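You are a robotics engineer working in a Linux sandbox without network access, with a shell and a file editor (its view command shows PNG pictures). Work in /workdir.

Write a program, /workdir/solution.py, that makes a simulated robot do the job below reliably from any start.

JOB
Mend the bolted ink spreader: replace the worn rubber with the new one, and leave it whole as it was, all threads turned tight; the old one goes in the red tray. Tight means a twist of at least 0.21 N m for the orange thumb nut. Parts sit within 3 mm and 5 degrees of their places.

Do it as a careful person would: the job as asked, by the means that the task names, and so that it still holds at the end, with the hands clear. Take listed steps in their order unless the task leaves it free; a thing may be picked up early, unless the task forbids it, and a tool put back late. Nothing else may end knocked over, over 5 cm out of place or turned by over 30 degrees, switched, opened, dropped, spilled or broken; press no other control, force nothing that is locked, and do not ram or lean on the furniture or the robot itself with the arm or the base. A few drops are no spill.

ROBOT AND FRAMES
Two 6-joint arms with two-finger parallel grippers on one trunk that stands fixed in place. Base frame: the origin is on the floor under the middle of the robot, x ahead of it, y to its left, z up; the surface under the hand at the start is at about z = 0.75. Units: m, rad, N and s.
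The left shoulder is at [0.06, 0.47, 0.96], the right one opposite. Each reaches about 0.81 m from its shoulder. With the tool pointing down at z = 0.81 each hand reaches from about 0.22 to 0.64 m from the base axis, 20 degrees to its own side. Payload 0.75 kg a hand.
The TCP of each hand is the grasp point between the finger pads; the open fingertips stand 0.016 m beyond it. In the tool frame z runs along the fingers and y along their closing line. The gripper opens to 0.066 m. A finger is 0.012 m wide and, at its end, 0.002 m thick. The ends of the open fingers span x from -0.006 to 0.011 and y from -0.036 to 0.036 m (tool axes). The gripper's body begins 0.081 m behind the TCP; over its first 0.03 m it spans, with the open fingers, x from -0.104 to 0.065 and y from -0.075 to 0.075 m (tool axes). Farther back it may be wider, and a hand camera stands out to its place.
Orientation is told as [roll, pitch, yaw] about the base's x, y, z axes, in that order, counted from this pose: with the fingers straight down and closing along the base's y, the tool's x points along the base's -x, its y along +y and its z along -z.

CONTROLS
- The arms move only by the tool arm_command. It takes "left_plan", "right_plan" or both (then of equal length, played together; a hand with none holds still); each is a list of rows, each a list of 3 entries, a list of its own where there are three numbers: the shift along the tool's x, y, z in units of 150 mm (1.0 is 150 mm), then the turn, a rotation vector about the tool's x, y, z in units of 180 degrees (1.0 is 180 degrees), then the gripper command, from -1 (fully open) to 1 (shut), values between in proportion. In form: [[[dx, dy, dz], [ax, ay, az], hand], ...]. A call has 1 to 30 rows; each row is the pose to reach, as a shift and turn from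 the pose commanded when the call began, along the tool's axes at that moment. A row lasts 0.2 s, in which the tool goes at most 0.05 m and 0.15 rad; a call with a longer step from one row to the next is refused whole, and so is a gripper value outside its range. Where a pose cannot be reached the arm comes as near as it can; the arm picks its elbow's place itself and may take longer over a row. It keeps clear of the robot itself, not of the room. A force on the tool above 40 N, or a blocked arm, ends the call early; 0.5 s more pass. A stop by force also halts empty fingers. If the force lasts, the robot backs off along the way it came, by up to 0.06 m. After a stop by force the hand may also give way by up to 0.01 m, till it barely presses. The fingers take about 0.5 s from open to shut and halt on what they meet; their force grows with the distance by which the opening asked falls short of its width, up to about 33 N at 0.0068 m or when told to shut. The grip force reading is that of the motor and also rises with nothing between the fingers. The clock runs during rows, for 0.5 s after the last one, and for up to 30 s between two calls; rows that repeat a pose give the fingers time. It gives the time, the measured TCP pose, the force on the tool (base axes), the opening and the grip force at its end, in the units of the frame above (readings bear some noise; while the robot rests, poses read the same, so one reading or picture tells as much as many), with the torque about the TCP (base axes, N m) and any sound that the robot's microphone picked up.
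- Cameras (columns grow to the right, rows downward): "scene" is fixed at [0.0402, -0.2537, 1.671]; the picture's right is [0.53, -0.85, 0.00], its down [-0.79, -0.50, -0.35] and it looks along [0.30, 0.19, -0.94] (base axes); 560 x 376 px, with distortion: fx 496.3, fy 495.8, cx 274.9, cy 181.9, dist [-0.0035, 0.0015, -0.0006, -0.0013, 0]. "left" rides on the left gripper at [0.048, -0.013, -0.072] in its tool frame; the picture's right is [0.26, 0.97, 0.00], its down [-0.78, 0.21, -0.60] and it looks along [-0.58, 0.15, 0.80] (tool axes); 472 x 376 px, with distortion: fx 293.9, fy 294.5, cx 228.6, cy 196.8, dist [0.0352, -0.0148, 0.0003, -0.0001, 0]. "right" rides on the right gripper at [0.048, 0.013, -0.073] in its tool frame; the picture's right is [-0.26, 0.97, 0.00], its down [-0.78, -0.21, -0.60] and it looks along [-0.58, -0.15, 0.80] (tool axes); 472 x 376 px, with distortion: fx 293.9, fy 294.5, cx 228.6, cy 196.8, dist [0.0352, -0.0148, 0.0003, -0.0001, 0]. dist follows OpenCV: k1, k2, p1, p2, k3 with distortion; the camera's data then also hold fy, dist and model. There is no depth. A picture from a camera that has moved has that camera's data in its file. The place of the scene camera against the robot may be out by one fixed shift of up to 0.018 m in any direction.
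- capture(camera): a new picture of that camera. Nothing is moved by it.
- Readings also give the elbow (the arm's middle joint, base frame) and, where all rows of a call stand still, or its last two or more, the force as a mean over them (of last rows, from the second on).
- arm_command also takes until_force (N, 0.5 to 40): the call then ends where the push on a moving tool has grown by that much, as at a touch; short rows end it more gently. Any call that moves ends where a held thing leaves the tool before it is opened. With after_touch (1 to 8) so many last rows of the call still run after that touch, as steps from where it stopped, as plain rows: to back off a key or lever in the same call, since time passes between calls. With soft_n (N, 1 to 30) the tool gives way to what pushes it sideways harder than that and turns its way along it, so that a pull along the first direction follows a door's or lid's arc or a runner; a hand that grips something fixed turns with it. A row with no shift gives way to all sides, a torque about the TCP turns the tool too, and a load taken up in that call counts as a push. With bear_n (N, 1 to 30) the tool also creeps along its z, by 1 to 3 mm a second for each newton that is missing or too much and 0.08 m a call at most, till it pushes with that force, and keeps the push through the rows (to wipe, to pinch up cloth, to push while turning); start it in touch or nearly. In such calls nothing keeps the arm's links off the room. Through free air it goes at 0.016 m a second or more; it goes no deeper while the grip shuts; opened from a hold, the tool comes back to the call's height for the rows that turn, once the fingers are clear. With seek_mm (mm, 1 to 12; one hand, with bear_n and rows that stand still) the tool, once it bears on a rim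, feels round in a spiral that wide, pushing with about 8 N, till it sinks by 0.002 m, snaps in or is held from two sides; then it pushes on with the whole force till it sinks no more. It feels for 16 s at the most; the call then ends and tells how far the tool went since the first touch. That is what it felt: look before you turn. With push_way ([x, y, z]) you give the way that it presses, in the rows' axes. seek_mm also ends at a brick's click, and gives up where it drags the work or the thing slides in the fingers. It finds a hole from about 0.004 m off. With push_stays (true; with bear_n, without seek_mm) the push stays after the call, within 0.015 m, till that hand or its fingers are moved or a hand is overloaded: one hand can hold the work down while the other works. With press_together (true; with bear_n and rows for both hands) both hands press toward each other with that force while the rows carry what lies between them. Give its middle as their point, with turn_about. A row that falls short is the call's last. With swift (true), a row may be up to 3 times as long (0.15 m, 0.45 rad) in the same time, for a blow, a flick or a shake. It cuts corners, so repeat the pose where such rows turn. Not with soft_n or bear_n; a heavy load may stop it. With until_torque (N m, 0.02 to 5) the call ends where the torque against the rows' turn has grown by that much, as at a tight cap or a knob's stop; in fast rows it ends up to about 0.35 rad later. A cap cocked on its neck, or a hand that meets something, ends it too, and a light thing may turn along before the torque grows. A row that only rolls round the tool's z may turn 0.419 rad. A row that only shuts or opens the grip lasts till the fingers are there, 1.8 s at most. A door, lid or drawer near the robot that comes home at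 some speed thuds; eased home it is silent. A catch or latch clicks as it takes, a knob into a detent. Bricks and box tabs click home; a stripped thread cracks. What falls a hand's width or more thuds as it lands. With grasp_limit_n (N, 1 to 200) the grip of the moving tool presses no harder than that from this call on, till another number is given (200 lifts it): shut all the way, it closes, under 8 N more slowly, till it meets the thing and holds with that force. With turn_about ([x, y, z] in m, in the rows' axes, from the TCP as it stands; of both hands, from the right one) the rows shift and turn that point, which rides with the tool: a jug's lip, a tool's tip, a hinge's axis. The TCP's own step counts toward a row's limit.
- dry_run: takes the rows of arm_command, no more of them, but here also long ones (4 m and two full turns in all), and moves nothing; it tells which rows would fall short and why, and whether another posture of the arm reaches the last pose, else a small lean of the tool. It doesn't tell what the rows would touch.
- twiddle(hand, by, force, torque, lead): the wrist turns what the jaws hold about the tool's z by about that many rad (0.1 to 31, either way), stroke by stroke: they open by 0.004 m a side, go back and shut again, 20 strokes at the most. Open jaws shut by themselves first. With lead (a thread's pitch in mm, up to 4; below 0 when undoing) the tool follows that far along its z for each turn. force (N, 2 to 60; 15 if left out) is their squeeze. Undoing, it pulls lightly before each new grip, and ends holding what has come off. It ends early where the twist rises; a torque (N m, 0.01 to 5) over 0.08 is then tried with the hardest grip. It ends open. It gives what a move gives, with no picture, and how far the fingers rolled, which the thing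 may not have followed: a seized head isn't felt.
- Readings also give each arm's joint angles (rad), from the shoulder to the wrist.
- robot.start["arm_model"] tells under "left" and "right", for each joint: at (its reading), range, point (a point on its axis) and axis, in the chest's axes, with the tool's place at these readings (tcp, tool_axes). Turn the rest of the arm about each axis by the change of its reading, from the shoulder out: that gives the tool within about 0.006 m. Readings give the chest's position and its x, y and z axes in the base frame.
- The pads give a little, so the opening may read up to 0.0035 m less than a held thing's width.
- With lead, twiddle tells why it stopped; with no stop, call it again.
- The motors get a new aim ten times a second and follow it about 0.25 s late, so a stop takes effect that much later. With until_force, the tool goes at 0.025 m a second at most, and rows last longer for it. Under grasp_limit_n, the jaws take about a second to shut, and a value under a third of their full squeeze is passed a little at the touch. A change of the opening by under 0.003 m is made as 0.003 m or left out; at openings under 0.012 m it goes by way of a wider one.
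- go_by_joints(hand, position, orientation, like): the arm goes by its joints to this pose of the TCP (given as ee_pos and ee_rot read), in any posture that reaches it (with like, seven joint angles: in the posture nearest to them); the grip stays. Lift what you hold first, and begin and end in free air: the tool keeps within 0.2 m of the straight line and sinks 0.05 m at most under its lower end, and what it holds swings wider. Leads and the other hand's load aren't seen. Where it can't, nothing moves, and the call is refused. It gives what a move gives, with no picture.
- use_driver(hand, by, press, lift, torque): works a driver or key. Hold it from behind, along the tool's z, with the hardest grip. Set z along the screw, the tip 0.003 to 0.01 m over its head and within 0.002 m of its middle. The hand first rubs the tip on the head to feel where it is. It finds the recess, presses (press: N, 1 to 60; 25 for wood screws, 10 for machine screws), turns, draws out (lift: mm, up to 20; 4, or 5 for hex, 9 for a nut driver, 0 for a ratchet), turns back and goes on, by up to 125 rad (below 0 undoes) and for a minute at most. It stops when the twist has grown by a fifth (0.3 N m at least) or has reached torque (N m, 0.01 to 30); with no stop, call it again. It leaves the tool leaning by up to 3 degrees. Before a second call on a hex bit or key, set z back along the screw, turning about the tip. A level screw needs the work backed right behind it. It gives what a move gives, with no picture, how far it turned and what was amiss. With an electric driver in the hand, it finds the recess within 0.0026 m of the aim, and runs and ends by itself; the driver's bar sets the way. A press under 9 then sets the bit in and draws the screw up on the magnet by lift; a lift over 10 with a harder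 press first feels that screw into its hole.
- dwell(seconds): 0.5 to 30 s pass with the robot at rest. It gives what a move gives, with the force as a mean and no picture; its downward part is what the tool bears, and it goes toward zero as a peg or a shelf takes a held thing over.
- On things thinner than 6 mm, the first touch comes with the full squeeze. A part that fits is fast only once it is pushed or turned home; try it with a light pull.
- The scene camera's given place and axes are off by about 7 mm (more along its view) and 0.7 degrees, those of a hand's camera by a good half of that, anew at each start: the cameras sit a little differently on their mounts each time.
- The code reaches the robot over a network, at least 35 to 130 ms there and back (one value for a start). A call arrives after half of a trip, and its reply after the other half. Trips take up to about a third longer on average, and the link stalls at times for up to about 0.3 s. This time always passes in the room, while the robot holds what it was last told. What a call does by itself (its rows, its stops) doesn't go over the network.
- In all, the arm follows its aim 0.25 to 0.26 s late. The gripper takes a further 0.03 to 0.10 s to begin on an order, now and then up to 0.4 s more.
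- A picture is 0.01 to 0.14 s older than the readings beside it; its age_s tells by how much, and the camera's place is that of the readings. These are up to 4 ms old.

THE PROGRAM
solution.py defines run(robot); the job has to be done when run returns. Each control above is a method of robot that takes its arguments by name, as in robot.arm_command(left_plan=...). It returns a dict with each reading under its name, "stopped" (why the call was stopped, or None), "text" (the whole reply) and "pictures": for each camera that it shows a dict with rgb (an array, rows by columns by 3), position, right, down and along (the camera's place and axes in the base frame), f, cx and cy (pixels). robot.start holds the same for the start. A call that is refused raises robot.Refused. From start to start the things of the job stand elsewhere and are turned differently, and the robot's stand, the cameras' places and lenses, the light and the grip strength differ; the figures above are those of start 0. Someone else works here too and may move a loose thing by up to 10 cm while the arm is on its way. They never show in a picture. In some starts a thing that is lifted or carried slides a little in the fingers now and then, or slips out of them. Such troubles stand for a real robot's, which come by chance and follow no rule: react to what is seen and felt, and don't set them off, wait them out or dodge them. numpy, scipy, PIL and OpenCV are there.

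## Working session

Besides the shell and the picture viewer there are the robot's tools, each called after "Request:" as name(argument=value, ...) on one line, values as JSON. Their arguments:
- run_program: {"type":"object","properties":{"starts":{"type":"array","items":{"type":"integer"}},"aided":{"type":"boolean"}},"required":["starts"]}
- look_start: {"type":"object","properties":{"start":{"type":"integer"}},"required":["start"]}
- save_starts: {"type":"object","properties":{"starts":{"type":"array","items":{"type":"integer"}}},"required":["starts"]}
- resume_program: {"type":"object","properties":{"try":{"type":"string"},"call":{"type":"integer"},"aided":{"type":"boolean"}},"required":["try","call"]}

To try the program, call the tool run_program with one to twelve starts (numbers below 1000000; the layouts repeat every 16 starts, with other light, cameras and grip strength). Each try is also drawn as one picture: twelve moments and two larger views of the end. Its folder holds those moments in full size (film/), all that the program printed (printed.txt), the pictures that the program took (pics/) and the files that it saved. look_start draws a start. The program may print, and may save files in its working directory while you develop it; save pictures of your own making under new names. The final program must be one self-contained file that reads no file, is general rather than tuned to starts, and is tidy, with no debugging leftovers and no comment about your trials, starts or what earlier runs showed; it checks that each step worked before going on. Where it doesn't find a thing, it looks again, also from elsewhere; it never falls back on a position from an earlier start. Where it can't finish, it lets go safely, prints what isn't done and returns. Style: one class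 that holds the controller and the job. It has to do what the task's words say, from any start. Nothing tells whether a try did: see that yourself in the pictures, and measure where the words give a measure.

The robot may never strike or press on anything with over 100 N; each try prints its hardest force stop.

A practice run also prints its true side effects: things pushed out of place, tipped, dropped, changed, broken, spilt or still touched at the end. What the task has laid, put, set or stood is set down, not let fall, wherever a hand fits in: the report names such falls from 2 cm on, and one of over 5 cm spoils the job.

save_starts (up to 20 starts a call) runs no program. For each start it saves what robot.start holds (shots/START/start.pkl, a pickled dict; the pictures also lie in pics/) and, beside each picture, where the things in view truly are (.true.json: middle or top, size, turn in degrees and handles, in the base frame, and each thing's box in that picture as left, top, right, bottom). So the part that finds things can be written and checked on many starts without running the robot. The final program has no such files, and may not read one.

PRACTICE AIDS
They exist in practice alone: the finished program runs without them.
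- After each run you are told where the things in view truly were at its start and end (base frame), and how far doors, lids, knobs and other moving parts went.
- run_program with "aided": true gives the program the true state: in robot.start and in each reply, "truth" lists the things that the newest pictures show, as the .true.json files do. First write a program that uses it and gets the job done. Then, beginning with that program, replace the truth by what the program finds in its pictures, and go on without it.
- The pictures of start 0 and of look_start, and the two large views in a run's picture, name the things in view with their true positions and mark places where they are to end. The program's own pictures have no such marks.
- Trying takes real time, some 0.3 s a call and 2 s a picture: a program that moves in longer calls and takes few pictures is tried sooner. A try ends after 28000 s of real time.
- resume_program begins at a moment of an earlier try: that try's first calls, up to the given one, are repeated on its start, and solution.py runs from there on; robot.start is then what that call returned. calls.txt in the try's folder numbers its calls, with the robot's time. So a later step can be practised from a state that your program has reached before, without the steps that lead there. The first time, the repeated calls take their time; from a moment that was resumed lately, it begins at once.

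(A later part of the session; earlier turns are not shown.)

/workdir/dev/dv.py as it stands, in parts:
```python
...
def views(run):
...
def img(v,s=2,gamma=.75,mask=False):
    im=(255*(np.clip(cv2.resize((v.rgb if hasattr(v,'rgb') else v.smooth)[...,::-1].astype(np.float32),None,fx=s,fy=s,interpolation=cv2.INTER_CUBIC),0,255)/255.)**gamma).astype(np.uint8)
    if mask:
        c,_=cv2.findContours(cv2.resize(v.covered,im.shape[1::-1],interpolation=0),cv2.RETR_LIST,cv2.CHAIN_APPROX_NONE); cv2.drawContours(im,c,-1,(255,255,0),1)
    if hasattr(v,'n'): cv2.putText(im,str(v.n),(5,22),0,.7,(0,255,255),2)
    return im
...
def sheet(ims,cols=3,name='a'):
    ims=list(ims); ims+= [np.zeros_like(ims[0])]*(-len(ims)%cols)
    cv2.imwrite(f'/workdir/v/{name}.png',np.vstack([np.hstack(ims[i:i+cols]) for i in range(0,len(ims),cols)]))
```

Request:
run_program(starts=[188,189,190,191,192,193,194,195,196,197,198,199], aided=true)

```text
start 188: the program ran to its end; ended at 857 s after 388 calls; force stops 1, the hardest at 48 N; side effects: none; picture: runs/045_start188/film.png
truly, at the start (base frame, m): new rubber middle [0.334, 0.3, 0.769], turned -63.0 degrees; clamp bar middle [0.355, -0.06, 0.789], turned -90.0 degrees; orange thumb nut middle [0.355, -0.06, 0.802], turned -90.0 degrees; worn rubber middle [0.344, -0.06, 0.779], turned -90.0 degrees; red tray top [0.315, -0.275, 0.754], turned -88.0 degrees; spares board middle [0.356, 0.199, 0.758], turned -94.0 degrees; spreader handle middle [0.386, -0.06, 0.783], turned -90.0 degrees; spreader jig middle [0.375, -0.06, 0.762], turned -90.0 degrees; red tray middle [0.315, -0.275, 0.764], turned -88.0 degrees; spreader leaflet middle [0.585, -0.09, 0.883], turned -90.0 degrees; foam offcut middle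 [0.585, 0.194, 0.752], its own corners [[0.508, 0.275, 0.752], [0.495, 0.132, 0.752], [0.659, 0.137, 0.752], [0.676, 0.234, 0.752]], 100% lying open; flowered cloth middle [0.593, 0.262, 0.753], its own corners [[0.485, 0.375, 0.753], [0.475, 0.172, 0.751], [0.689, 0.23, 0.756], [0.665, 0.322, 0.752]], 100% lying open; cloth scrap middle [0.476, 0.358, 0.751], its own corners [[0.449, 0.404, 0.751], [0.454, 0.341, 0.751], [0.493, 0.314, 0.751], [0.513, 0.374, 0.751]], 100% lying open
truly, at the end (base frame, m): new rubber middle [0.362, -0.046, 0.798], turned -89.0 degrees; clamp bar middle [0.25, -0.032, 0.755], turned -89.0 degrees; orange thumb nut middle [0.25, -0.136, 0.758], turned -57.0 degrees; worn rubber middle [0.315, -0.275, 0.758], turned -178.0 degrees; red tray top [0.315, -0.275, 0.754], turned -88.0 degrees; red tray middle [0.315, -0.275, 0.764], turned -88.0 degrees; rubber band middle [0.408, -0.481, 0.751], turned -90.0 degrees; cord offcut middle [0.461, -0.482, 0.752]; jar lid middle [0.514, -0.526, 0.813], turned -90.0 degrees; rubber band middle [0.43, -0.555, 0.754], turned -90.0 degrees; rubber band middle [0.439, -0.55, 0.755], turned -90.0 degrees; rubber band middle [0.432, -0.551, 0.752], turned -90.0 degrees; rubber band middle [0.438, -0.549, 0.751], turned -90.0 degrees; pigment jar middle [0.514, -0.526, 0.784], turned -90.0 degrees; masking tape wad middle [0.382, -0.615, 0.758], turned -115.0 degrees; cloth scrap middle [0.476, 0.358, 0.751], its own corners [[0.449, 0.404, 0.751], [0.454, 0.341, 0.751], [0.493, 0.314, 0.751], [0.513, 0.374, 0.751]], 100% lying open
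73 the right arm was stopped: stopped in row 7 (right hand): the held thing left the tool; the commanded pose is now the measured one
104 dropped clamp bar (array([-14.,  13.,  45.]), 44)
125 laid flat (array([-105.,   27.,    5.]), 0)
166 dropped worn rubber (array([20., -9., 52.]), 22)
184 the right arm was stopped: stopped in row 7 (right hand): the held thing left the tool; the commanded pose is now the measured one
195 the right arm was stopped: stopped in row 4 (right hand): the held thing left the tool; the commanded pose is now the measured one
214 the right arm was stopped: stopped in row 6 (right hand): the force on the tool passed its limit at 48 N (the readings are from after the stop); the c
235 laid flat (array([-63.,   9.,  13.]), 159)
304 dropped new rubber (array([17., 13., 52.]), 33)
310 a place is out of the right arm's reach
324 the new rubber is not between the fingers
337 the right arm was stopped: stopped in row 5 (right hand): the held thing left the tool; the commanded pose is now the measured one
388 the new rubber is nowhere to be seen
gave up
calls 388 clock 856.4 real 1109

start 189: the program ran to its end; ended at 645 s after 279 calls; force stops 0; side effects: none; picture: runs/045_start189/film.png
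truly, at the start (base frame, m): new rubber middle [0.388, 0.134, 0.763], turned -21.0 degrees; clamp bar middle [0.405, -0.16, 0.789], turned -90.0 degrees; orange thumb nut middle [0.405, -0.16, 0.802], turned -90.0 degrees; worn rubber middle [0.394, -0.16, 0.779], turned -90.0 degrees; red tray top [0.372, -0.39, 0.754], turned -87.0 degrees; red tray middle [0.372, -0.39, 0.764], turned -87.0 degrees; spreader handle middle [0.436, -0.16, 0.783], turned -90.0 degrees; spreader jig middle [0.425, -0.16, 0.762], turned -90.0 degrees; spares board middle [0.39, 0.103, 0.758], turned -94.0 degrees; spreader leaflet middle [0.618, -0.211, 0.883], turned -90.0 degrees; rubber band middle [0.459, -0.581, 0.751], turned -90.0 degrees; cord offcut middle [0.511, -0.582, 0.752]; cloth scrap middle [0.526, 0.258, 0.751], its own corners [[0.499, 0.304, 0.751], [0.504, 0.241, 0.751], [0.543, 0.214, 0.751], [0.563, 0.274, 0.751]], 100% lying open
truly, at the end (base frame, m): new rubber middle [0.388, 0.134, 0.763], turned -21.0 degrees; clamp bar middle [0.307, -0.141, 0.755], turned -90.0 degrees; orange thumb nut middle [0.304, -0.236, 0.758], turned -51.0 degrees; worn rubber middle [0.414, -0.156, 0.798], turned -90.0 degrees; red tray top [0.372, -0.39, 0.754], turned -87.0 degrees; red tray middle [0.372, -0.39, 0.764], turned -87.0 degrees; rubber band middle [0.459, -0.581, 0.751], turned -90.0 degrees; cord offcut middle [0.511, -0.582, 0.752]; cloth scrap middle [0.526, 0.258, 0.751], its own corners [[0.499, 0.304, 0.751], [0.504, 0.241, 0.751], [0.543, 0.214, 0.751], [0.563, 0.274, 0.751]], 100% lying open; spreader handle middle [0.435, -0.16, 0.783], turned -90.0 degrees; spreader jig middle [0.425, -0.16, 0.762], turned -90.0 degrees; spreader leaflet middle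 [0.618, -0.211, 0.883], turned -90.0 degrees; spares board middle [0.39, 0.103, 0.758], turned -94.0 degrees; foam mat middle [0.71, -0.559, 0.752], its own corners [[0.626, -0.431, 0.752], [0.546, -0.582, 0.752], [0.736, -0.688, 0.752], [0.847, -0.544, 0.752]], 100% lying open
104 dropped clamp bar (array([-19.,  10.,  45.]), 96)
212 dropped worn rubber (array([16.,  5., 50.]), 33)
225 the fingers do not get down beside the worn rubber
237 the right arm was stopped: stopped in row 4 (right hand): the held thing left the tool; the commanded pose is now the measured one
279 the worn rubber is nowhere to be seen
gave up
calls 279 clock 644.8 real 947

start 190: the program ran to its end; ended at 849 s after 457 calls; force stops 0; side effects: none; picture: runs/045_start190/film.png
truly, at the start (base frame, m): new rubber middle [0.294, 0.218, 0.765], turned -118.0 degrees; clamp bar middle [0.355, -0.16, 0.789], turned -90.0 degrees; orange thumb nut middle [0.355, -0.16, 0.802], turned -90.0 degrees; worn rubber middle [0.344, -0.16, 0.779], turned -90.0 degrees; red tray top [0.337, -0.359, 0.754], turned -92.0 degrees; red tray middle [0.337, -0.359, 0.764], turned -92.0 degrees; spreader handle middle [0.386, -0.16, 0.783], turned -90.0 degrees; spreader jig middle [0.375, -0.16, 0.762], turned -90.0 degrees; spares board middle [0.349, 0.087, 0.758], turned -93.0 degrees; spreader leaflet middle [0.57, -0.189, 0.883], turned -89.0 degrees; rubber band middle [0.409, -0.581, 0.751], turned -90.0 degrees; foam offcut middle [0.585, 0.094, 0.752], its own corners [[0.508, 0.175, 0.752], [0.495, 0.032, 0.752], [0.659, 0.037, 0.752], [0.676, 0.134, 0.752]], 100% lying open; cloth scrap middle [0.476, 0.258, 0.751], its own corners [[0.449, 0.304, 0.751],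 [0.454, 0.241, 0.751], [0.493, 0.214, 0.751], [0.513, 0.274, 0.751]], 100% lying open; flowered cloth middle [0.593, 0.162, 0.753], its own corners [[0.485, 0.275, 0.753], [0.475, 0.072, 0.751], [0.689, 0.13, 0.756], [0.665, 0.222, 0.752]], 100% lying open; cord offcut middle [0.461, -0.582, 0.752]; jar lid middle [0.514, -0.626, 0.813], turned -90.0 degrees
truly, at the end (base frame, m): new rubber middle [0.344, -0.158, 0.779], turned -91.0 degrees; clamp bar middle [0.356, -0.159, 0.789], turned -91.0 degrees; orange thumb nut middle [0.355, -0.159, 0.802], turned -161.0 degrees; worn rubber middle [0.338, -0.357, 0.758], turned -3.0 degrees; red tray top [0.337, -0.359, 0.754], turned -92.0 degrees; red tray middle [0.337, -0.359, 0.764], turned -92.0 degrees; rubber band middle [0.409, -0.581, 0.751], turned -90.0 degrees; cord offcut middle [0.461, -0.582, 0.752]; jar lid middle [0.514, -0.626, 0.813], turned -90.0 degrees; rubber band middle [0.43, -0.655, 0.754], turned -90.0 degrees; rubber band middle [0.439, -0.65, 0.755], turned -90.0 degrees; rubber band middle [0.432, -0.651, 0.752], turned -90.0 degrees; rubber band middle [0.438, -0.649, 0.751], turned -90.0 degrees; cloth scrap middle [0.476, 0.258, 0.751], its own corners [[0.449, 0.304, 0.751], [0.454, 0.241, 0.751], [0.493, 0.214, 0.751], [0.513, 0.274, 0.751]], 100% lying open; pigment jar middle [0.514, -0.626, 0.784], turned -90.0 degrees; masking tape wad middle [0.382, -0.715, 0.758], turned -115.0 degrees
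107 dropped clamp bar (array([-79.,  12.,  12.]), 90)
328 the thumb nut is not between the fingers
The spreader is mended and the worn rubber lies in the red tray.
calls 457 clock 848.9 real 1264

start 191: the program ran to its end; ended at 709 s after 419 calls; force stops 0; side effects: none; picture: runs/045_start191/film.png
truly, at the start (base frame, m): new rubber middle [0.391, 0.273, 0.771], turned -111.0 degrees; clamp bar middle [0.405, -0.01, 0.789], turned -90.0 degrees; orange thumb nut middle [0.405, -0.01, 0.802], turned -90.0 degrees; worn rubber middle [0.394, -0.01, 0.779], turned -90.0 degrees; red tray top [0.389, -0.212, 0.754], turned -89.0 degrees; spares board middle [0.41, 0.25, 0.758], turned -92.0 degrees; red tray middle [0.389, -0.212, 0.764], turned -89.0 degrees; spreader handle middle [0.436, -0.01, 0.783], turned -90.0 degrees; spreader jig middle [0.425, -0.01, 0.762], turned -90.0 degrees; spreader leaflet middle [0.635, -0.04, 0.883], turned -90.0 degrees; foam offcut middle [0.635, 0.244, 0.752], its own corners [[0.558, 0.325, 0.752], [0.545, 0.182, 0.752], [0.709, 0.187, 0.752], [0.726, 0.284, 0.752]], 100% lying open; flowered cloth middle [0.643, 0.311, 0.753], its own corners [[0.535, 0.425, 0.753], [0.525, 0.222, 0.751], [0.739, 0.28, 0.756], [0.715, 0.372, 0.752]], 100% lying open; cloth scrap middle [0.526, 0.408, 0.751], its own corners [[0.499, 0.454, 0.751], [0.504, 0.391, 0.751], [0.543, 0.364, 0.751], [0.563, 0.424, 0.751]], 100% lying open; rubber band middle [0.458, -0.431, 0.751], turned -90.0 degrees; cord offcut middle [0.511, -0.432, 0.752]
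truly, at the end (base frame, m): new rubber middle [0.395, -0.01, 0.779], turned -91.0 degrees; clamp bar middle [0.405, -0.01, 0.789], turned -91.0 degrees; orange thumb nut middle [0.405, -0.01, 0.802], turned 84.0 degrees; worn rubber middle [0.389, -0.211, 0.758], turned -179.0 degrees; red tray top [0.389, -0.211, 0.754], turned -89.0 degrees; rubber band middle [0.458, -0.431, 0.751], turned -90.0 degrees; cardboard sheet middle [0.375, -0.59, 0.752], turned -90.0 degrees; masking tape wad middle [0.432, -0.565, 0.758], turned -115.0 degrees; rubber band middle [0.48, -0.505, 0.754], turned -90.0 degrees; rubber band middle [0.482, -0.501, 0.752], turned -90.0 degrees; rubber band middle [0.489, -0.5, 0.755], turned -90.0 degrees; rubber band middle [0.488, -0.499, 0.751], turned -90.0 degrees; cord offcut middle [0.511, -0.432, 0.752]; jar lid middle [0.564, -0.476, 0.813], turned -90.0 degrees; spares board middle [0.41, 0.25, 0.758], turned -92.0 degrees; bottle cap middle [0.554, -0.603, 0.89], turned -162.0 degrees
154 dropped worn rubber (array([-10.,   0.,  47.]), 16)
259 the clamp bar does not get down to its place on the spreader
The spreader is mended and the worn rubber lies in the red tray.
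calls 419 clock 708.5 real 1001

start 192: the program ran to its end; ended at 703 s after 397 calls; force stops 0; side effects: none; picture: runs/045_start192/film.png
truly, at the start (base frame, m): new rubber middle [0.386, 0.071, 0.768], turned 19.0 degrees; clamp bar middle [0.405, -0.11, 0.789], turned -90.0 degrees; orange thumb nut middle [0.405, -0.11, 0.802], turned -90.0 degrees; worn rubber middle [0.394, -0.11, 0.779], turned -90.0 degrees; red tray top [0.395, -0.35, 0.754], turned -100.0 degrees; spreader handle middle [0.436, -0.11, 0.783], turned -90.0 degrees; spreader jig middle [0.425, -0.11, 0.762], turned -90.0 degrees; spares board middle [0.387, 0.143, 0.758], turned -95.0 degrees; spreader leaflet middle [0.612, -0.134, 0.883], turned -90.0 degrees; red tray middle [0.395, -0.35, 0.764], turned -100.0 degrees; foam offcut middle [0.635, 0.144, 0.752], its own corners [[0.558, 0.225, 0.752], [0.545, 0.082, 0.752], [0.709, 0.087, 0.752], [0.726, 0.184, 0.752]], 100% lying open; flowered cloth middle [0.643, 0.212, 0.753], its own corners [[0.535, 0.325, 0.753], [0.525, 0.122, 0.751], [0.739, 0.18, 0.756], [0.715, 0.272, 0.752]], 100% lying open; rubber band middle [0.459, -0.531, 0.751], turned -90.0 degrees; cord offcut middle [0.511, -0.532, 0.752]; jar lid middle [0.564, -0.576, 0.813], turned -90.0 degrees
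truly, at the end (base frame, m): new rubber middle [0.395, -0.109, 0.779], turned -91.0 degrees; clamp bar middle [0.405, -0.11, 0.789], turned -91.0 degrees; orange thumb nut middle [0.405, -0.109, 0.802], turned -150.0 degrees; worn rubber middle [0.394, -0.351, 0.758], turned -10.0 degrees; red tray top [0.395, -0.35, 0.754], turned -100.0 degrees; red tray middle [0.395, -0.35, 0.764], turned -100.0 degrees; rubber band middle [0.459, -0.531, 0.751], turned -90.0 degrees; cord offcut middle [0.511, -0.532, 0.752]; rubber band middle [0.48, -0.605, 0.754], turned -90.0 degrees; rubber band middle [0.482, -0.601, 0.752], turned -90.0 degrees; rubber band middle [0.489, -0.6, 0.755], turned -90.0 degrees; rubber band middle [0.488, -0.599, 0.751], turned -90.0 degrees; jar lid middle [0.564, -0.576, 0.813], turned -90.0 degrees; masking tape wad middle [0.432, -0.665, 0.758], turned -115.0 degrees; cardboard sheet middle [0.375, -0.69, 0.752], turned -90.0 degrees; pigment jar middle [0.564, -0.576, 0.784], turned -90.0 degrees
110 dropped clamp bar (array([-29.,  -3.,  38.]), 174)
229 dropped clamp bar (array([-73., -11.,   5.]), 180)
The spreader is mended and the worn rubber lies in the red tray.
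calls 397 clock 702.7 real 965

start 193: the program ran to its end; ended at 903 s after 500 calls; force stops 0; side effects: none; picture: runs/045_start193/film.png
truly, at the start (base frame, m): new rubber middle [0.403, 0.328, 0.768], turned -170.0 degrees; clamp bar middle [0.405, 0.04, 0.789], turned -90.0 degrees; orange thumb nut middle [0.405, 0.04, 0.802], turned -90.0 degrees; worn rubber middle [0.394, 0.04, 0.779], turned -90.0 degrees; red tray top [0.385, -0.17, 0.754], turned -94.0 degrees; red tray middle [0.385, -0.17, 0.764], turned -94.0 degrees; spreader handle middle [0.436, 0.04, 0.783], turned -90.0 degrees; spreader jig middle [0.425, 0.04, 0.762], turned -90.0 degrees; spares board middle [0.379, 0.325, 0.758], turned -90.0 degrees; spreader leaflet middle [0.617, 0.011, 0.883], turned -91.0 degrees; rubber band middle [0.458, -0.381, 0.751], turned -90.0 degrees; foam offcut middle [0.635, 0.294, 0.752], its own corners [[0.558, 0.375, 0.752], [0.545, 0.232, 0.752], [0.709, 0.237, 0.752], [0.726, 0.334, 0.752]], 100% lying open; cord offcut middle [0.511, -0.382, 0.752]; flowered cloth middle [0.643, 0.361, 0.753], its own corners [[0.535, 0.475, 0.753], [0.525, 0.272, 0.751], [0.739, 0.33, 0.756], [0.715, 0.422, 0.752]], 100% lying open; cloth scrap middle [0.526, 0.458, 0.751], its own corners [[0.499, 0.504, 0.751], [0.504, 0.441, 0.751], [0.543, 0.414, 0.751], [0.563, 0.474, 0.751]], 100% lying open; jar lid middle [0.564, -0.426, 0.813], turned -90.0 degrees
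truly, at the end (base frame, m): new rubber middle [0.395, 0.039, 0.779], turned -90.0 degrees; clamp bar middle [0.406, 0.039, 0.789], turned -90.0 degrees; orange thumb nut middle [0.406, 0.039, 0.802], turned -180.0 degrees; worn rubber middle [0.383, -0.169, 0.758], turned -4.0 degrees; red tray top [0.385, -0.17, 0.754], turned -94.0 degrees; spares board middle [0.379, 0.324, 0.758], turned -90.0 degrees; cardboard sheet middle [0.375, -0.54, 0.752], turned -90.0 degrees; masking tape wad middle [0.432, -0.515, 0.758], turned -115.0 degrees; rubber band middle [0.458, -0.381, 0.751], turned -90.0 degrees; bottle cap middle [0.554, -0.553, 0.89], turned -162.0 degrees; rubber band middle [0.48, -0.455, 0.754], turned -90.0 degrees; rubber band middle [0.482, -0.451, 0.752], turned -90.0 degrees; rubber band middle [0.489, -0.45, 0.755], turned -90.0 degrees; rubber band middle [0.488, -0.449, 0.751], turned -90.0 degrees; cardboard disc middle [0.483, -0.51, 0.751], turned -90.0 degrees; jar lid middle [0.564, -0.426, 0.813], turned -90.0 degrees
110 dropped clamp bar (array([28., -2., 37.]), 129)
116 the clamp bar is not where it was
148 laid flat (array([-101.,  -23.,    5.]), 0)
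183 dropped worn rubber (array([-14.,   2.,  43.]), 63)
204 laid flat (array([-108.,  -23.,   14.]), 0)
254 dropped new rubber (array([-19.,   0.,  34.]), 55)
273 laid flat (array([-105.,  -23.,   14.]), 0)
336 dropped clamp bar (array([-65.,   3.,   5.]), 0)
The spreader is mended and the worn rubber lies in the red tray.
calls 500 clock 903.2 real 1236

start 194: the program ran to its end; ended at 490 s after 198 calls; force stops 0; side effects: none; picture: runs/045_start194/film.png
truly, at the start (base frame, m): new rubber middle [0.263, 0.303, 0.77], turned 101.0 degrees; clamp bar middle [0.355, -0.01, 0.789], turned -90.0 degrees; orange thumb nut middle [0.355, -0.01, 0.802], turned -90.0 degrees; worn rubber middle [0.344, -0.01, 0.779], turned -90.0 degrees; red tray top [0.352, -0.236, 0.754], turned -86.0 degrees; spreader handle middle [0.386, -0.01, 0.783], turned -90.0 degrees; spares board middle [0.346, 0.233, 0.758], turned -91.0 degrees; spreader jig middle [0.375, -0.01, 0.762], turned -90.0 degrees; red tray middle [0.352, -0.236, 0.764], turned -86.0 degrees; spreader leaflet middle [0.566, -0.042, 0.883], turned -91.0 degrees; foam offcut middle [0.585, 0.244, 0.752], its own corners [[0.508, 0.325, 0.752], [0.495, 0.182, 0.752], [0.659, 0.187, 0.752], [0.676, 0.284, 0.752]], 100% lying open; flowered cloth middle [0.593, 0.312, 0.753], its own corners [[0.485, 0.425, 0.753], [0.475, 0.222, 0.751], [0.689, 0.28, 0.756], [0.665, 0.372, 0.752]], 100% lying open; cloth scrap middle [0.476, 0.408, 0.751], its own corners [[0.449, 0.454, 0.751], [0.454, 0.391, 0.751], [0.493, 0.364, 0.751], [0.513, 0.424, 0.751]], 100% lying open; rubber band middle [0.408, -0.431, 0.751], turned -90.0 degrees; jar lid middle [0.514, -0.476, 0.813], turned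 -90.0 degrees
truly, at the end (base frame, m): new rubber middle [0.263, 0.303, 0.77], turned 101.0 degrees; clamp bar middle [0.384, -0.024, 0.788], turned -90.0 degrees; orange thumb nut middle [0.255, 0.067, 0.758], turned -96.0 degrees; worn rubber middle [0.344, -0.01, 0.779], turned -90.0 degrees; red tray top [0.352, -0.236, 0.754], turned -86.0 degrees; rubber band middle [0.408, -0.431, 0.751], turned -90.0 degrees; jar lid middle [0.514, -0.476, 0.813], turned -90.0 degrees; masking tape wad middle [0.382, -0.565, 0.758], turned -115.0 degrees; rubber band middle [0.43, -0.505, 0.754], turned -90.0 degrees; rubber band middle [0.432, -0.501, 0.752], turned -90.0 degrees; rubber band middle [0.439, -0.5, 0.755], turned -90.0 degrees; rubber band middle [0.438, -0.499, 0.751], turned -90.0 degrees; cardboard sheet middle [0.325, -0.59, 0.752], turned -90.0 degrees; cord offcut middle [0.461, -0.432, 0.752]; cardboard disc middle [0.433, -0.56, 0.751], turned -90.0 degrees; cloth scrap middle [0.476, 0.408, 0.751], its own corners [[0.449, 0.454, 0.751], [0.454, 0.391, 0.751], [0.493, 0.364, 0.751], [0.513, 0.424, 0.751]], 100% lying open
107 dropped clamp bar (array([ 29., -14.,  38.]), 121)
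115 the clamp bar is not where it was
123 the clamp bar is not where it was
131 the clamp bar is not where it was
139 the clamp bar is not where it was
147 the clamp bar is not where it was
155 the clamp bar is not where it was
163 the clamp bar is not where it was
171 the clamp bar is not where it was
179 the clamp bar is not where it was
187 the clamp bar is not where it was
195 the clamp bar is not where it was
Not done: take the clamp bar off; check the spreader; lay the worn rubber in the red tray; put the new rubber on; put the clamp bar on; screw the thumb nut on tight; check the whole spreader
calls 198 clock 489.4 real 736

start 195: the program ran to its end; ended at 794 s after 450 calls; force stops 0; side effects: none; picture: runs/045_start195/film.png
truly, at the start (base frame, m): new rubber middle [0.293, 0.338, 0.769], turned -47.0 degrees; clamp bar middle [0.355, 0.04, 0.789], turned -90.0 degrees; orange thumb nut middle [0.355, 0.04, 0.802], turned -90.0 degrees; worn rubber middle [0.344, 0.04, 0.779], turned -90.0 degrees; red tray top [0.35, -0.154, 0.754], turned -82.0 degrees; spares board middle [0.366, 0.281, 0.758], turned -91.0 degrees; red tray middle [0.35, -0.154, 0.764], turned -82.0 degrees; spreader handle middle [0.386, 0.04, 0.783], turned -90.0 degrees; spreader jig middle [0.375, 0.04, 0.762], turned -90.0 degrees; foam offcut middle [0.585, 0.294, 0.752], its own corners [[0.508, 0.375, 0.752], [0.495, 0.232, 0.752], [0.659, 0.237, 0.752], [0.676, 0.334, 0.752]], 100% lying open; spreader leaflet middle [0.585, 0.01, 0.883], turned -90.0 degrees; flowered cloth middle [0.593, 0.362, 0.753], its own corners [[0.485, 0.475, 0.753], [0.475, 0.272, 0.751], [0.689, 0.33, 0.756], [0.665, 0.422, 0.752]], 100% lying open; cloth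 scrap middle [0.476, 0.458, 0.751], its own corners [[0.449, 0.504, 0.751], [0.454, 0.441, 0.751], [0.493, 0.414, 0.751], [0.513, 0.474, 0.751]], 100% lying open; rubber band middle [0.409, -0.381, 0.751], turned -90.0 degrees; cord offcut middle [0.461, -0.382, 0.752]
truly, at the end (base frame, m): new rubber middle [0.345, 0.039, 0.779], turned -91.0 degrees; clamp bar middle [0.356, 0.04, 0.789], turned -90.0 degrees; orange thumb nut middle [0.355, 0.04, 0.802], turned -140.0 degrees; worn rubber middle [0.35, -0.154, 0.758], turned -172.0 degrees; red tray top [0.35, -0.154, 0.754], turned -82.0 degrees; bottle cap middle [0.504, -0.553, 0.89], turned -162.0 degrees; masking tape wad middle [0.382, -0.515, 0.758], turned -115.0 degrees; cardboard sheet middle [0.325, -0.54, 0.752], turned -90.0 degrees; rubber band middle [0.409, -0.381, 0.751], turned -90.0 degrees; rubber band middle [0.43, -0.455, 0.754], turned -90.0 degrees; rubber band middle [0.432, -0.451, 0.752], turned -90.0 degrees; rubber band middle [0.439, -0.45, 0.755], turned -90.0 degrees; rubber band middle [0.438, -0.449, 0.751], turned -90.0 degrees; jar lid middle [0.514, -0.426, 0.813], turned -90.0 degrees; cardboard disc middle [0.433, -0.51, 0.751], turned -90.0 degrees; spares board middle [0.366, 0.281, 0.758], turned -91.0 degrees
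108 dropped clamp bar (array([-83.,   5.,   5.]), 0)
198 dropped new rubber (array([-19.,  -2.,  34.]), 55)
217 laid flat (array([-103.,  -27.,   14.]), 0)
286 dropped clamp bar (array([-73.,   9.,   5.]), 0)
297 the fingers do not get down beside the clamp bar
The spreader is mended and the worn rubber lies in the red tray.
calls 450 clock 793.9 real 1072

start 196: the program ran to its end; ended at 1339 s after 645 calls; force stops 0; side effects: none; picture: runs/045_start196/film.png
truly, at the start (base frame, m): new rubber middle [0.337, 0.268, 0.769], turned -141.0 degrees; clamp bar middle [0.405, -0.01, 0.789], turned -90.0 degrees; orange thumb nut middle [0.405, -0.01, 0.802], turned -90.0 degrees; worn rubber middle [0.394, -0.01, 0.779], turned -90.0 degrees; red tray top [0.369, -0.204, 0.754], turned -87.0 degrees; spares board middle [0.38, 0.27, 0.758], turned -87.0 degrees; spreader handle middle [0.436, -0.01, 0.783], turned -90.0 degrees; spreader jig middle [0.425, -0.01, 0.762], turned -90.0 degrees; red tray middle [0.369, -0.204, 0.764], turned -87.0 degrees; spreader leaflet middle [0.615, -0.044, 0.883], turned -88.0 degrees; foam offcut middle [0.635, 0.244, 0.752], its own corners [[0.558, 0.325, 0.752], [0.545, 0.182, 0.752], [0.709, 0.187, 0.752], [0.726, 0.284, 0.752]], 100% lying open; flowered cloth middle [0.643, 0.311, 0.753], its own corners [[0.535, 0.425, 0.753], [0.525, 0.222, 0.751], [0.739, 0.28, 0.756], [0.715, 0.372, 0.752]], 100% lying open
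truly, at the end (base frame, m): new rubber middle [0.395, -0.009, 0.779], turned -91.0 degrees; clamp bar middle [0.405, -0.009, 0.789], turned -91.0 degrees; orange thumb nut middle [0.405, -0.009, 0.802], turned -148.0 degrees; worn rubber middle [0.369, -0.202, 0.758], turned -177.0 degrees; cardboard sheet middle [0.375, -0.59, 0.752], turned -90.0 degrees; rubber band middle [0.458, -0.431, 0.751], turned -90.0 degrees; masking tape wad middle [0.432, -0.565, 0.758], turned -115.0 degrees; spares board middle [0.38, 0.27, 0.758], turned -87.0 degrees; rubber band middle [0.482, -0.501, 0.752], turned -90.0 degrees; rubber band middle [0.488, -0.499, 0.751], turned -90.0 degrees; cloth scrap middle [0.526, 0.408, 0.751], its own corners [[0.499, 0.454, 0.751], [0.504, 0.391, 0.751], [0.543, 0.364, 0.751], [0.563, 0.424, 0.751]], 100% lying open; cord offcut middle [0.511, -0.432, 0.752]; bottle cap middle [0.554, -0.603, 0.89], turned -162.0 degrees; cardboard disc middle [0.483, -0.56, 0.751], turned -90.0 degrees; jar lid middle [0.564, -0.476, 0.813], turned -90.0 degrees; red tray middle [0.37, -0.203, 0.764], turned -87.0 degrees
153 dropped worn rubber (array([-20.,  -1.,  34.]), 53)
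162 the right arm was stopped: stopped in row 4 (right hand): the held thing left the tool; the commanded pose is now the measured one
204 laid flat (array([-105.,   17.,   14.]), 0)
267 the new rubber has moved
290 dropped new rubber (array([-13.,  11.,  42.]), 62)
309 laid flat (array([-104.,   27.,   14.]), 0)
330 the left arm was stopped: stopped in row 7 (left hand): the held thing left the tool; the commanded pose is now the measured one
389 dropped clamp bar (array([-14.,  14.,  46.]), 55)
440 the left arm was stopped: stopped in row 6 (left hand): the held thing left the tool; the commanded pose is now the measured one
469 a place is out of the right arm's reach
The spreader is mended and the worn rubber lies in the red tray.
calls 645 clock 1338.8 real 1825

start 197: the program ran to its end; ended at 1305 s after 621 calls; force stops 0; side effects: none; picture: runs/045_start197/film.png
truly, at the start (base frame, m): new rubber middle [0.456, 0.138, 0.768], turned 10.0 degrees; clamp bar middle [0.405, -0.11, 0.789], turned -90.0 degrees; orange thumb nut middle [0.405, -0.11, 0.802], turned -90.0 degrees; worn rubber middle [0.394, -0.11, 0.779], turned -90.0 degrees; red tray top [0.401, -0.307, 0.754], turned -98.0 degrees; red tray middle [0.401, -0.307, 0.764], turned -98.0 degrees; spreader handle middle [0.436, -0.11, 0.783], turned -90.0 degrees; spreader jig middle [0.425, -0.11, 0.762], turned -90.0 degrees; spares board middle [0.391, 0.188, 0.758], turned -87.0 degrees; spreader leaflet middle [0.635, -0.14, 0.883], turned -90.0 degrees; foam offcut middle [0.635, 0.144, 0.752], its own corners [[0.558, 0.225, 0.752], [0.545, 0.082, 0.752], [0.709, 0.087, 0.752], [0.726, 0.184, 0.752]], 100% lying open; flowered cloth middle [0.643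, 0.211, 0.753], its own corners [[0.535, 0.325, 0.753], [0.525, 0.122, 0.751], [0.739, 0.18, 0.756], [0.715, 0.272, 0.752]], 100% lying open; rubber band middle [0.458, -0.531, 0.751], turned -90.0 degrees; cloth scrap middle [0.526, 0.308, 0.751], its own corners [[0.499, 0.354, 0.751], [0.504, 0.291, 0.751], [0.543, 0.264, 0.751], [0.563, 0.324, 0.751]], 100% lying open; cord offcut middle [0.511, -0.532, 0.752]
truly, at the end (base frame, m): new rubber middle [0.395, -0.109, 0.779], turned -91.0 degrees; clamp bar middle [0.406, -0.11, 0.789], turned -91.0 degrees; orange thumb nut middle [0.405, -0.11, 0.802], turned -126.0 degrees; worn rubber middle [0.401, -0.308, 0.758], turned -8.0 degrees; red tray top [0.402, -0.307, 0.754], turned -98.0 degrees; red tray middle [0.402, -0.307, 0.764], turned -98.0 degrees; rubber band middle [0.458, -0.531, 0.751], turned -90.0 degrees; spares board middle [0.391, 0.188, 0.758], turned -87.0 degrees; rubber band middle [0.48, -0.605, 0.754], turned -90.0 degrees; cloth scrap middle [0.526, 0.308, 0.751], its own corners [[0.499, 0.354, 0.751], [0.504, 0.291, 0.751], [0.543, 0.264, 0.751], [0.563, 0.324, 0.751]], 100% lying open; rubber band middle [0.482, -0.601, 0.752], turned -90.0 degrees; rubber band middle [0.489, -0.6, 0.755], turned -90.0 degrees; rubber band middle [0.488, -0.599, 0.751], turned -90.0 degrees; masking tape wad middle [0.432, -0.665, 0.758], turned -115.0 degrees; cardboard sheet middle [0.375, -0.69, 0.752], turned -90.0 degrees; cardboard disc middle [0.483, -0.66, 0.751], turned -90.0 degrees
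105 dropped clamp bar (array([-59., -13.,  12.]), 90)
213 dropped worn rubber (array([-56.,  -1.,  15.]), 154)
239 the worn rubber is not between the fingers
277 the fingers do not get down beside the worn rubber
294 the worn rubber is not between the fingers
408 dropped clamp bar (array([ 25., -11.,  37.]), 90)
The spreader is mended and the worn rubber lies in the red tray.
calls 621 clock 1304.5 real 1724

start 198: the program ran to its end; ended at 963 s after 559 calls; force stops 0; side effects: none; picture: runs/045_start198/film.png
truly, at the start (base frame, m): new rubber middle [0.343, 0.328, 0.771], turned -124.0 degrees; clamp bar middle [0.355, 0.04, 0.789], turned -90.0 degrees; orange thumb nut middle [0.355, 0.04, 0.802], turned -90.0 degrees; worn rubber middle [0.344, 0.04, 0.779], turned -90.0 degrees; red tray top [0.33, -0.185, 0.754], turned -81.0 degrees; red tray middle [0.33, -0.185, 0.764], turned -81.0 degrees; spares board middle [0.352, 0.289, 0.758], turned -88.0 degrees; spreader handle middle [0.386, 0.04, 0.783], turned -90.0 degrees; spreader jig middle [0.375, 0.04, 0.762], turned -90.0 degrees; spreader leaflet middle [0.585, 0.01, 0.883], turned -90.0 degrees; foam offcut middle [0.585, 0.294, 0.752], its own corners [[0.508, 0.375, 0.752], [0.495, 0.232, 0.752], [0.659, 0.237, 0.752], [0.676, 0.334, 0.752]], 100% lying open; flowered cloth middle [0.593, 0.362, 0.753], its own corners [[0.485, 0.475, 0.753], [0.475, 0.272, 0.751], [0.689, 0.33, 0.756], [0.665, 0.422, 0.752]], 100% lying open; cloth scrap middle [0.476, 0.458, 0.751], its own corners [[0.449, 0.504, 0.751], [0.454, 0.441, 0.751], [0.493, 0.414, 0.751], [0.513, 0.474, 0.751]], 100% lying open; rubber band middle [0.409, -0.381, 0.751], turned -90.0 degrees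; cord offcut middle [0.461, -0.382, 0.752]; jar lid middle [0.514, -0.426, 0.813], turned -90.0 degrees
truly, at the end (base frame, m): new rubber middle [0.344, 0.039, 0.779], turned -90.0 degrees; clamp bar middle [0.355, 0.039, 0.789], turned -90.0 degrees; orange thumb nut middle [0.356, 0.039, 0.802], turned 114.0 degrees; worn rubber middle [0.331, -0.191, 0.758], turned -171.0 degrees; red tray top [0.331, -0.191, 0.754], turned -82.0 degrees; bottle cap middle [0.504, -0.553, 0.89], turned -162.0 degrees; masking tape wad middle [0.382, -0.515, 0.758], turned -115.0 degrees; cardboard sheet middle [0.325, -0.54, 0.752], turned -90.0 degrees; rubber band middle [0.409, -0.381, 0.751], turned -90.0 degrees; rubber band middle [0.43, -0.455, 0.754], turned -90.0 degrees; rubber band middle [0.432, -0.451, 0.752], turned -90.0 degrees; rubber band middle [0.439, -0.45, 0.755], turned -90.0 degrees; jar lid middle [0.514, -0.426, 0.813], turned -90.0 degrees; rubber band middle [0.438, -0.449, 0.751], turned -90.0 degrees; spares board middle [0.352, 0.288, 0.758], turned -88.0 degrees; cardboard disc middle [0.433, -0.51, 0.751], turned -90.0 degrees
104 dropped clamp bar (array([-65.,  -1.,   5.]), 0)
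173 dropped worn rubber (array([-17., -13.,  39.]), 57)
194 laid flat (array([-83., -26.,  27.]), 35)
262 dropped new rubber (array([-19.,   1.,  34.]), 55)
282 laid flat (array([-113.,  -26.,   14.]), 0)
353 dropped clamp bar (array([-72.,  -8.,   5.]), 0)
432 the thumb nut does not get down to its place on the spreader
The spreader is mended and the worn rubber lies in the red tray.
calls 559 clock 963.0 real 1289

start 199: the program ran to its end; ended at 760 s after 443 calls; force stops 0; side effects: none; picture: runs/045_start199/film.png
truly, at the start (base frame, m): new rubber middle [0.396, 0.272, 0.77], turned 68.0 degrees; clamp bar middle [0.455, 0.04, 0.789], turned -90.0 degrees; orange thumb nut middle [0.455, 0.04, 0.802], turned -90.0 degrees; worn rubber middle [0.444, 0.04, 0.779], turned -90.0 degrees; red tray top [0.436, -0.19, 0.754], turned -72.0 degrees; spares board middle [0.436, 0.278, 0.758], turned -91.0 degrees; red tray middle [0.436, -0.19, 0.764], turned -72.0 degrees; spreader handle middle [0.486, 0.04, 0.783], turned -90.0 degrees; spreader jig middle [0.475, 0.04, 0.762], turned -90.0 degrees; cloth scrap middle [0.576, 0.458, 0.751], its own corners [[0.549, 0.504, 0.751], [0.554, 0.441, 0.751], [0.593, 0.414, 0.751], [0.613, 0.474, 0.751]], 100% lying open; foam offcut middle [0.685, 0.294, 0.752], its own corners [[0.608, 0.375, 0.752], [0.595, 0.232, 0.752], [0.759, 0.237, 0.752], [0.776, 0.334, 0.752]], 100% lying open; spreader leaflet middle [0.685, 0.01, 0.883], turned -90.0 degrees; flowered cloth middle [0.693, 0.362, 0.753], its own corners [[0.585, 0.475, 0.753], [0.575, 0.272, 0.751], [0.789, 0.33, 0.756], [0.765, 0.422, 0.752]], 100% lying open; cord offcut middle [0.561, -0.382, 0.752]; jar lid middle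 [0.614, -0.426, 0.813], turned -90.0 degrees; rubber band middle [0.532, -0.451, 0.752], turned -90.0 degrees
truly, at the end (base frame, m): new rubber middle [0.445, 0.04, 0.779], turned -91.0 degrees; clamp bar middle [0.456, 0.04, 0.789], turned -91.0 degrees; orange thumb nut middle [0.455, 0.04, 0.802], turned -142.0 degrees; worn rubber middle [0.437, -0.191, 0.758], turned -162.0 degrees; red tray top [0.439, -0.19, 0.754], turned -72.0 degrees; cardboard sheet middle [0.425, -0.54, 0.752], turned -90.0 degrees; masking tape wad middle [0.482, -0.515, 0.758], turned -115.0 degrees; spares board middle [0.436, 0.278, 0.758], turned -91.0 degrees; rubber band middle [0.509, -0.381, 0.751], turned -90.0 degrees; rubber band middle [0.53, -0.455, 0.754], turned -90.0 degrees; rubber band middle [0.532, -0.451, 0.752], turned -90.0 degrees; rubber band middle [0.539, -0.45, 0.755], turned -90.0 degrees; rubber band middle [0.538, -0.449, 0.751], turned -90.0 degrees; cardboard disc middle [0.533, -0.51, 0.751], turned -90.0 degrees; cord offcut middle [0.561, -0.382, 0.752]; jar lid middle [0.614, -0.426, 0.813], turned -90.0 degrees
120 dropped clamp bar (array([-80.,  -3.,   5.]), 0)
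246 dropped clamp bar (array([-61.,  -2.,  11.]), 35)
259 the clamp bar was not gripped
The spreader is mended and the worn rubber lies in the red tray.
calls 443 clock 760.1 real 1015
```

```bash
cd /workdir; grep -E "sight|TROUBLE|PLAN|DROP|LAY_FLAT|FLAT|shut|held" runs/045_start194/dev.txt | awk -F'[][ ]' '$2>=104 && $2<=135' | cut -c1-200; echo; grep -E "sight|TROUBLE|PLAN|DROP|LAY_FLAT|FLAT|shut|held|settle" runs/045_start189/dev.txt | awk -F'[][ ]' '$2>=212 && $2<=262' | cut -c1-200
```

```text
[107 216s] DROP ('clamp bar', 4) at [  6.75 -13.77  60.  ] lies (array([ 29., -14.,  38.]), 121)
[107 216s] TROUBLE dropped clamp bar (array([ 29., -14.,  38.]), 121)
[113 232s]   sight clamp bar 0.79 0.79 1.00 [ 26.82 -13.3   31.29] [  0.48 -11.5    0.52] err [-3.18  0.66 -1.81] tilt 121
[113 232s] PLAN clamp bar -> bench ('right', array([ 0. ,  3. , 17.5]), array([ 0.,  0., -1.]), array([-0., -1.,  0.]))
[115 239s]   sight clamp bar NONE
[115 239s] TROUBLE the clamp bar is not where it was
[119 248s]   sight clamp bar NONE
[121 255s]   sight clamp bar 0.77 0.75 1.00 [ 24.93 -12.82  31.59] [2.87 0.86 2.  ] err [-3.99  0.93 -1.42] tilt 121
[121 255s] PLAN clamp bar -> bench ('right', array([-0. , -3. , 17.5]), array([ 0.,  0., -1.]), array([0., 1., 0.]))
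[123 263s]   sight clamp bar NONE
[123 263s] TROUBLE the clamp bar is not where it was
[127 271s]   sight clamp bar NONE
[129 278s]   sight clamp bar 0.78 0.78 1.00 [ 24.98 -12.76  31.27] [2.61 1.18 1.83] err [-3.91  1.01 -1.74] tilt 121
[129 278s] PLAN clamp bar -> bench ('right', array([-0. , -3. , 17.5]), array([ 0.,  0., -1.]), array([0., 1., 0.]))
[131 286s]   sight clamp bar NONE
[131 286s] TROUBLE the clamp bar is not where it was
[135 294s]   sight clamp bar NONE

[212 457s] DROP ('worn rubber', 6) at [14.78  4.6  60.  ] lies (array([16.,  5., 50.]), 33)
[212 457s] TROUBLE dropped worn rubber (array([16.,  5., 50.]), 33)
[216 461s]   sight worn rubber 0.90 0.90 1.00 [14.21  4.8  45.83] [-7.36 32.9   2.31] err [ 0.64  0.4  -0.43] tilt 33
[216 461s] PLAN worn rubber -> red tray ('right', array([  0.  , -38.94,  18.34]), array([ 0.  ,  0.12, -0.99]), array([-0.  , -0.99, -0.12]))
[218 465s]   sight worn rubber 0.87 0.87 1.00 [13.63  3.33 47.12] [-8.22 32.87  2.18] err [ 0.06 -1.01  0.86] tilt 33
[220 468s] settle x0 r [-0.02  0.95 -1.53 -0.5   0.2   4.45] q6 -1.08 F [ 2.5  0.  -0.2] M [-0.07  0.04  0.01] w 61.7 0.1
[224 473s] settle x3 r [ 1.78 -1.11  2.67  2.33 -6.49 -7.24] q6 -1.09 F [ 1.7 -2.  10.7] M [-0.06 -0.27 -0.01] w 61.0 0.0
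[225 473s]   sight worn rubber 0.87 0.87 1.00 [13.39  4.58 45.61] [-7.81 32.83  2.33] err [-0.19  0.2  -0.65] tilt 34
[225 473s] TROUBLE the fingers do not get down beside the worn rubber
[231 483s]   sight worn rubber 0.87 0.87 1.00 [13.11  4.79 46.15] [-7.27 36.98  1.41] err [-0.19 -0.64  0.71] tilt 37
[231 483s] LAY_FLAT worn rubber [13.11  4.79 46.15] [-7.27 36.98  1.41]
[234 491s] settle x1 r [ 0.09 -0.27 -1.58 -0.63  2.94 -1.66] q6 2.33 F [0.6 0.4 0.3] M [-0.13  0.02  0.01] w 61.7 0.0
[235 493s] settle x0 r [ 0.27  0.7   0.29 -3.72 -2.46  5.6 ] q6 2.33 F [-0.4 -0.1  0.5] M [-0.01 -0.1   0.01] w 61.7 0.0
[236 497s] shut r [ 4.89 14.94 66.8 ] q6 2.32 F [2.7 1.1 2.2] M [-0.07  0.02  0.03] w 17.3 9.9
[237 499s] arm_command {} STOP: stopped in row 4 (right hand): the held thing left the tool; the commanded pose is now the measured one | right joints allow a turn about the tool's z of: [0.698, -5.23
[237 499s] TROUBLE the right arm was stopped: stopped in row 4 (right hand): the held thing left the tool; the commanded pose is now the measured one
[241 504s]   sight worn rubber NONE
[243 512s]   sight worn rubber NONE
[245 520s]   sight worn rubber NONE
[247 527s]   sight worn rubber NONE
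[249 533s]   sight worn rubber NONE
[251 540s]   sight worn rubber NONE
[254 555s]   sight worn rubber NONE
[258 572s]   sight worn rubber NONE
[261 580s]   sight worn rubber NONE
```

```bash
cd /workdir; cat > dev/sh2.py <<'EOF'
import sys; sys.path.insert(0,'/workdir/dev')
from dv import *
ims=[]
for spec in sys.argv[1:]:
    run,a,b=spec.split(':'); V=views(run)
    ims+=[cv2.resize(img(v,1),(378,301)) for n,v in V.items() if int(a)<=n<=int(b) and hasattr(v,'mount')][:5]
sheet(ims,5)
EOF
python3 dev/sh2.py 045_start194:108:140 045_start189:213:240 045_start189:238:262 045_start188:338:360
```

```text
(no output)
```

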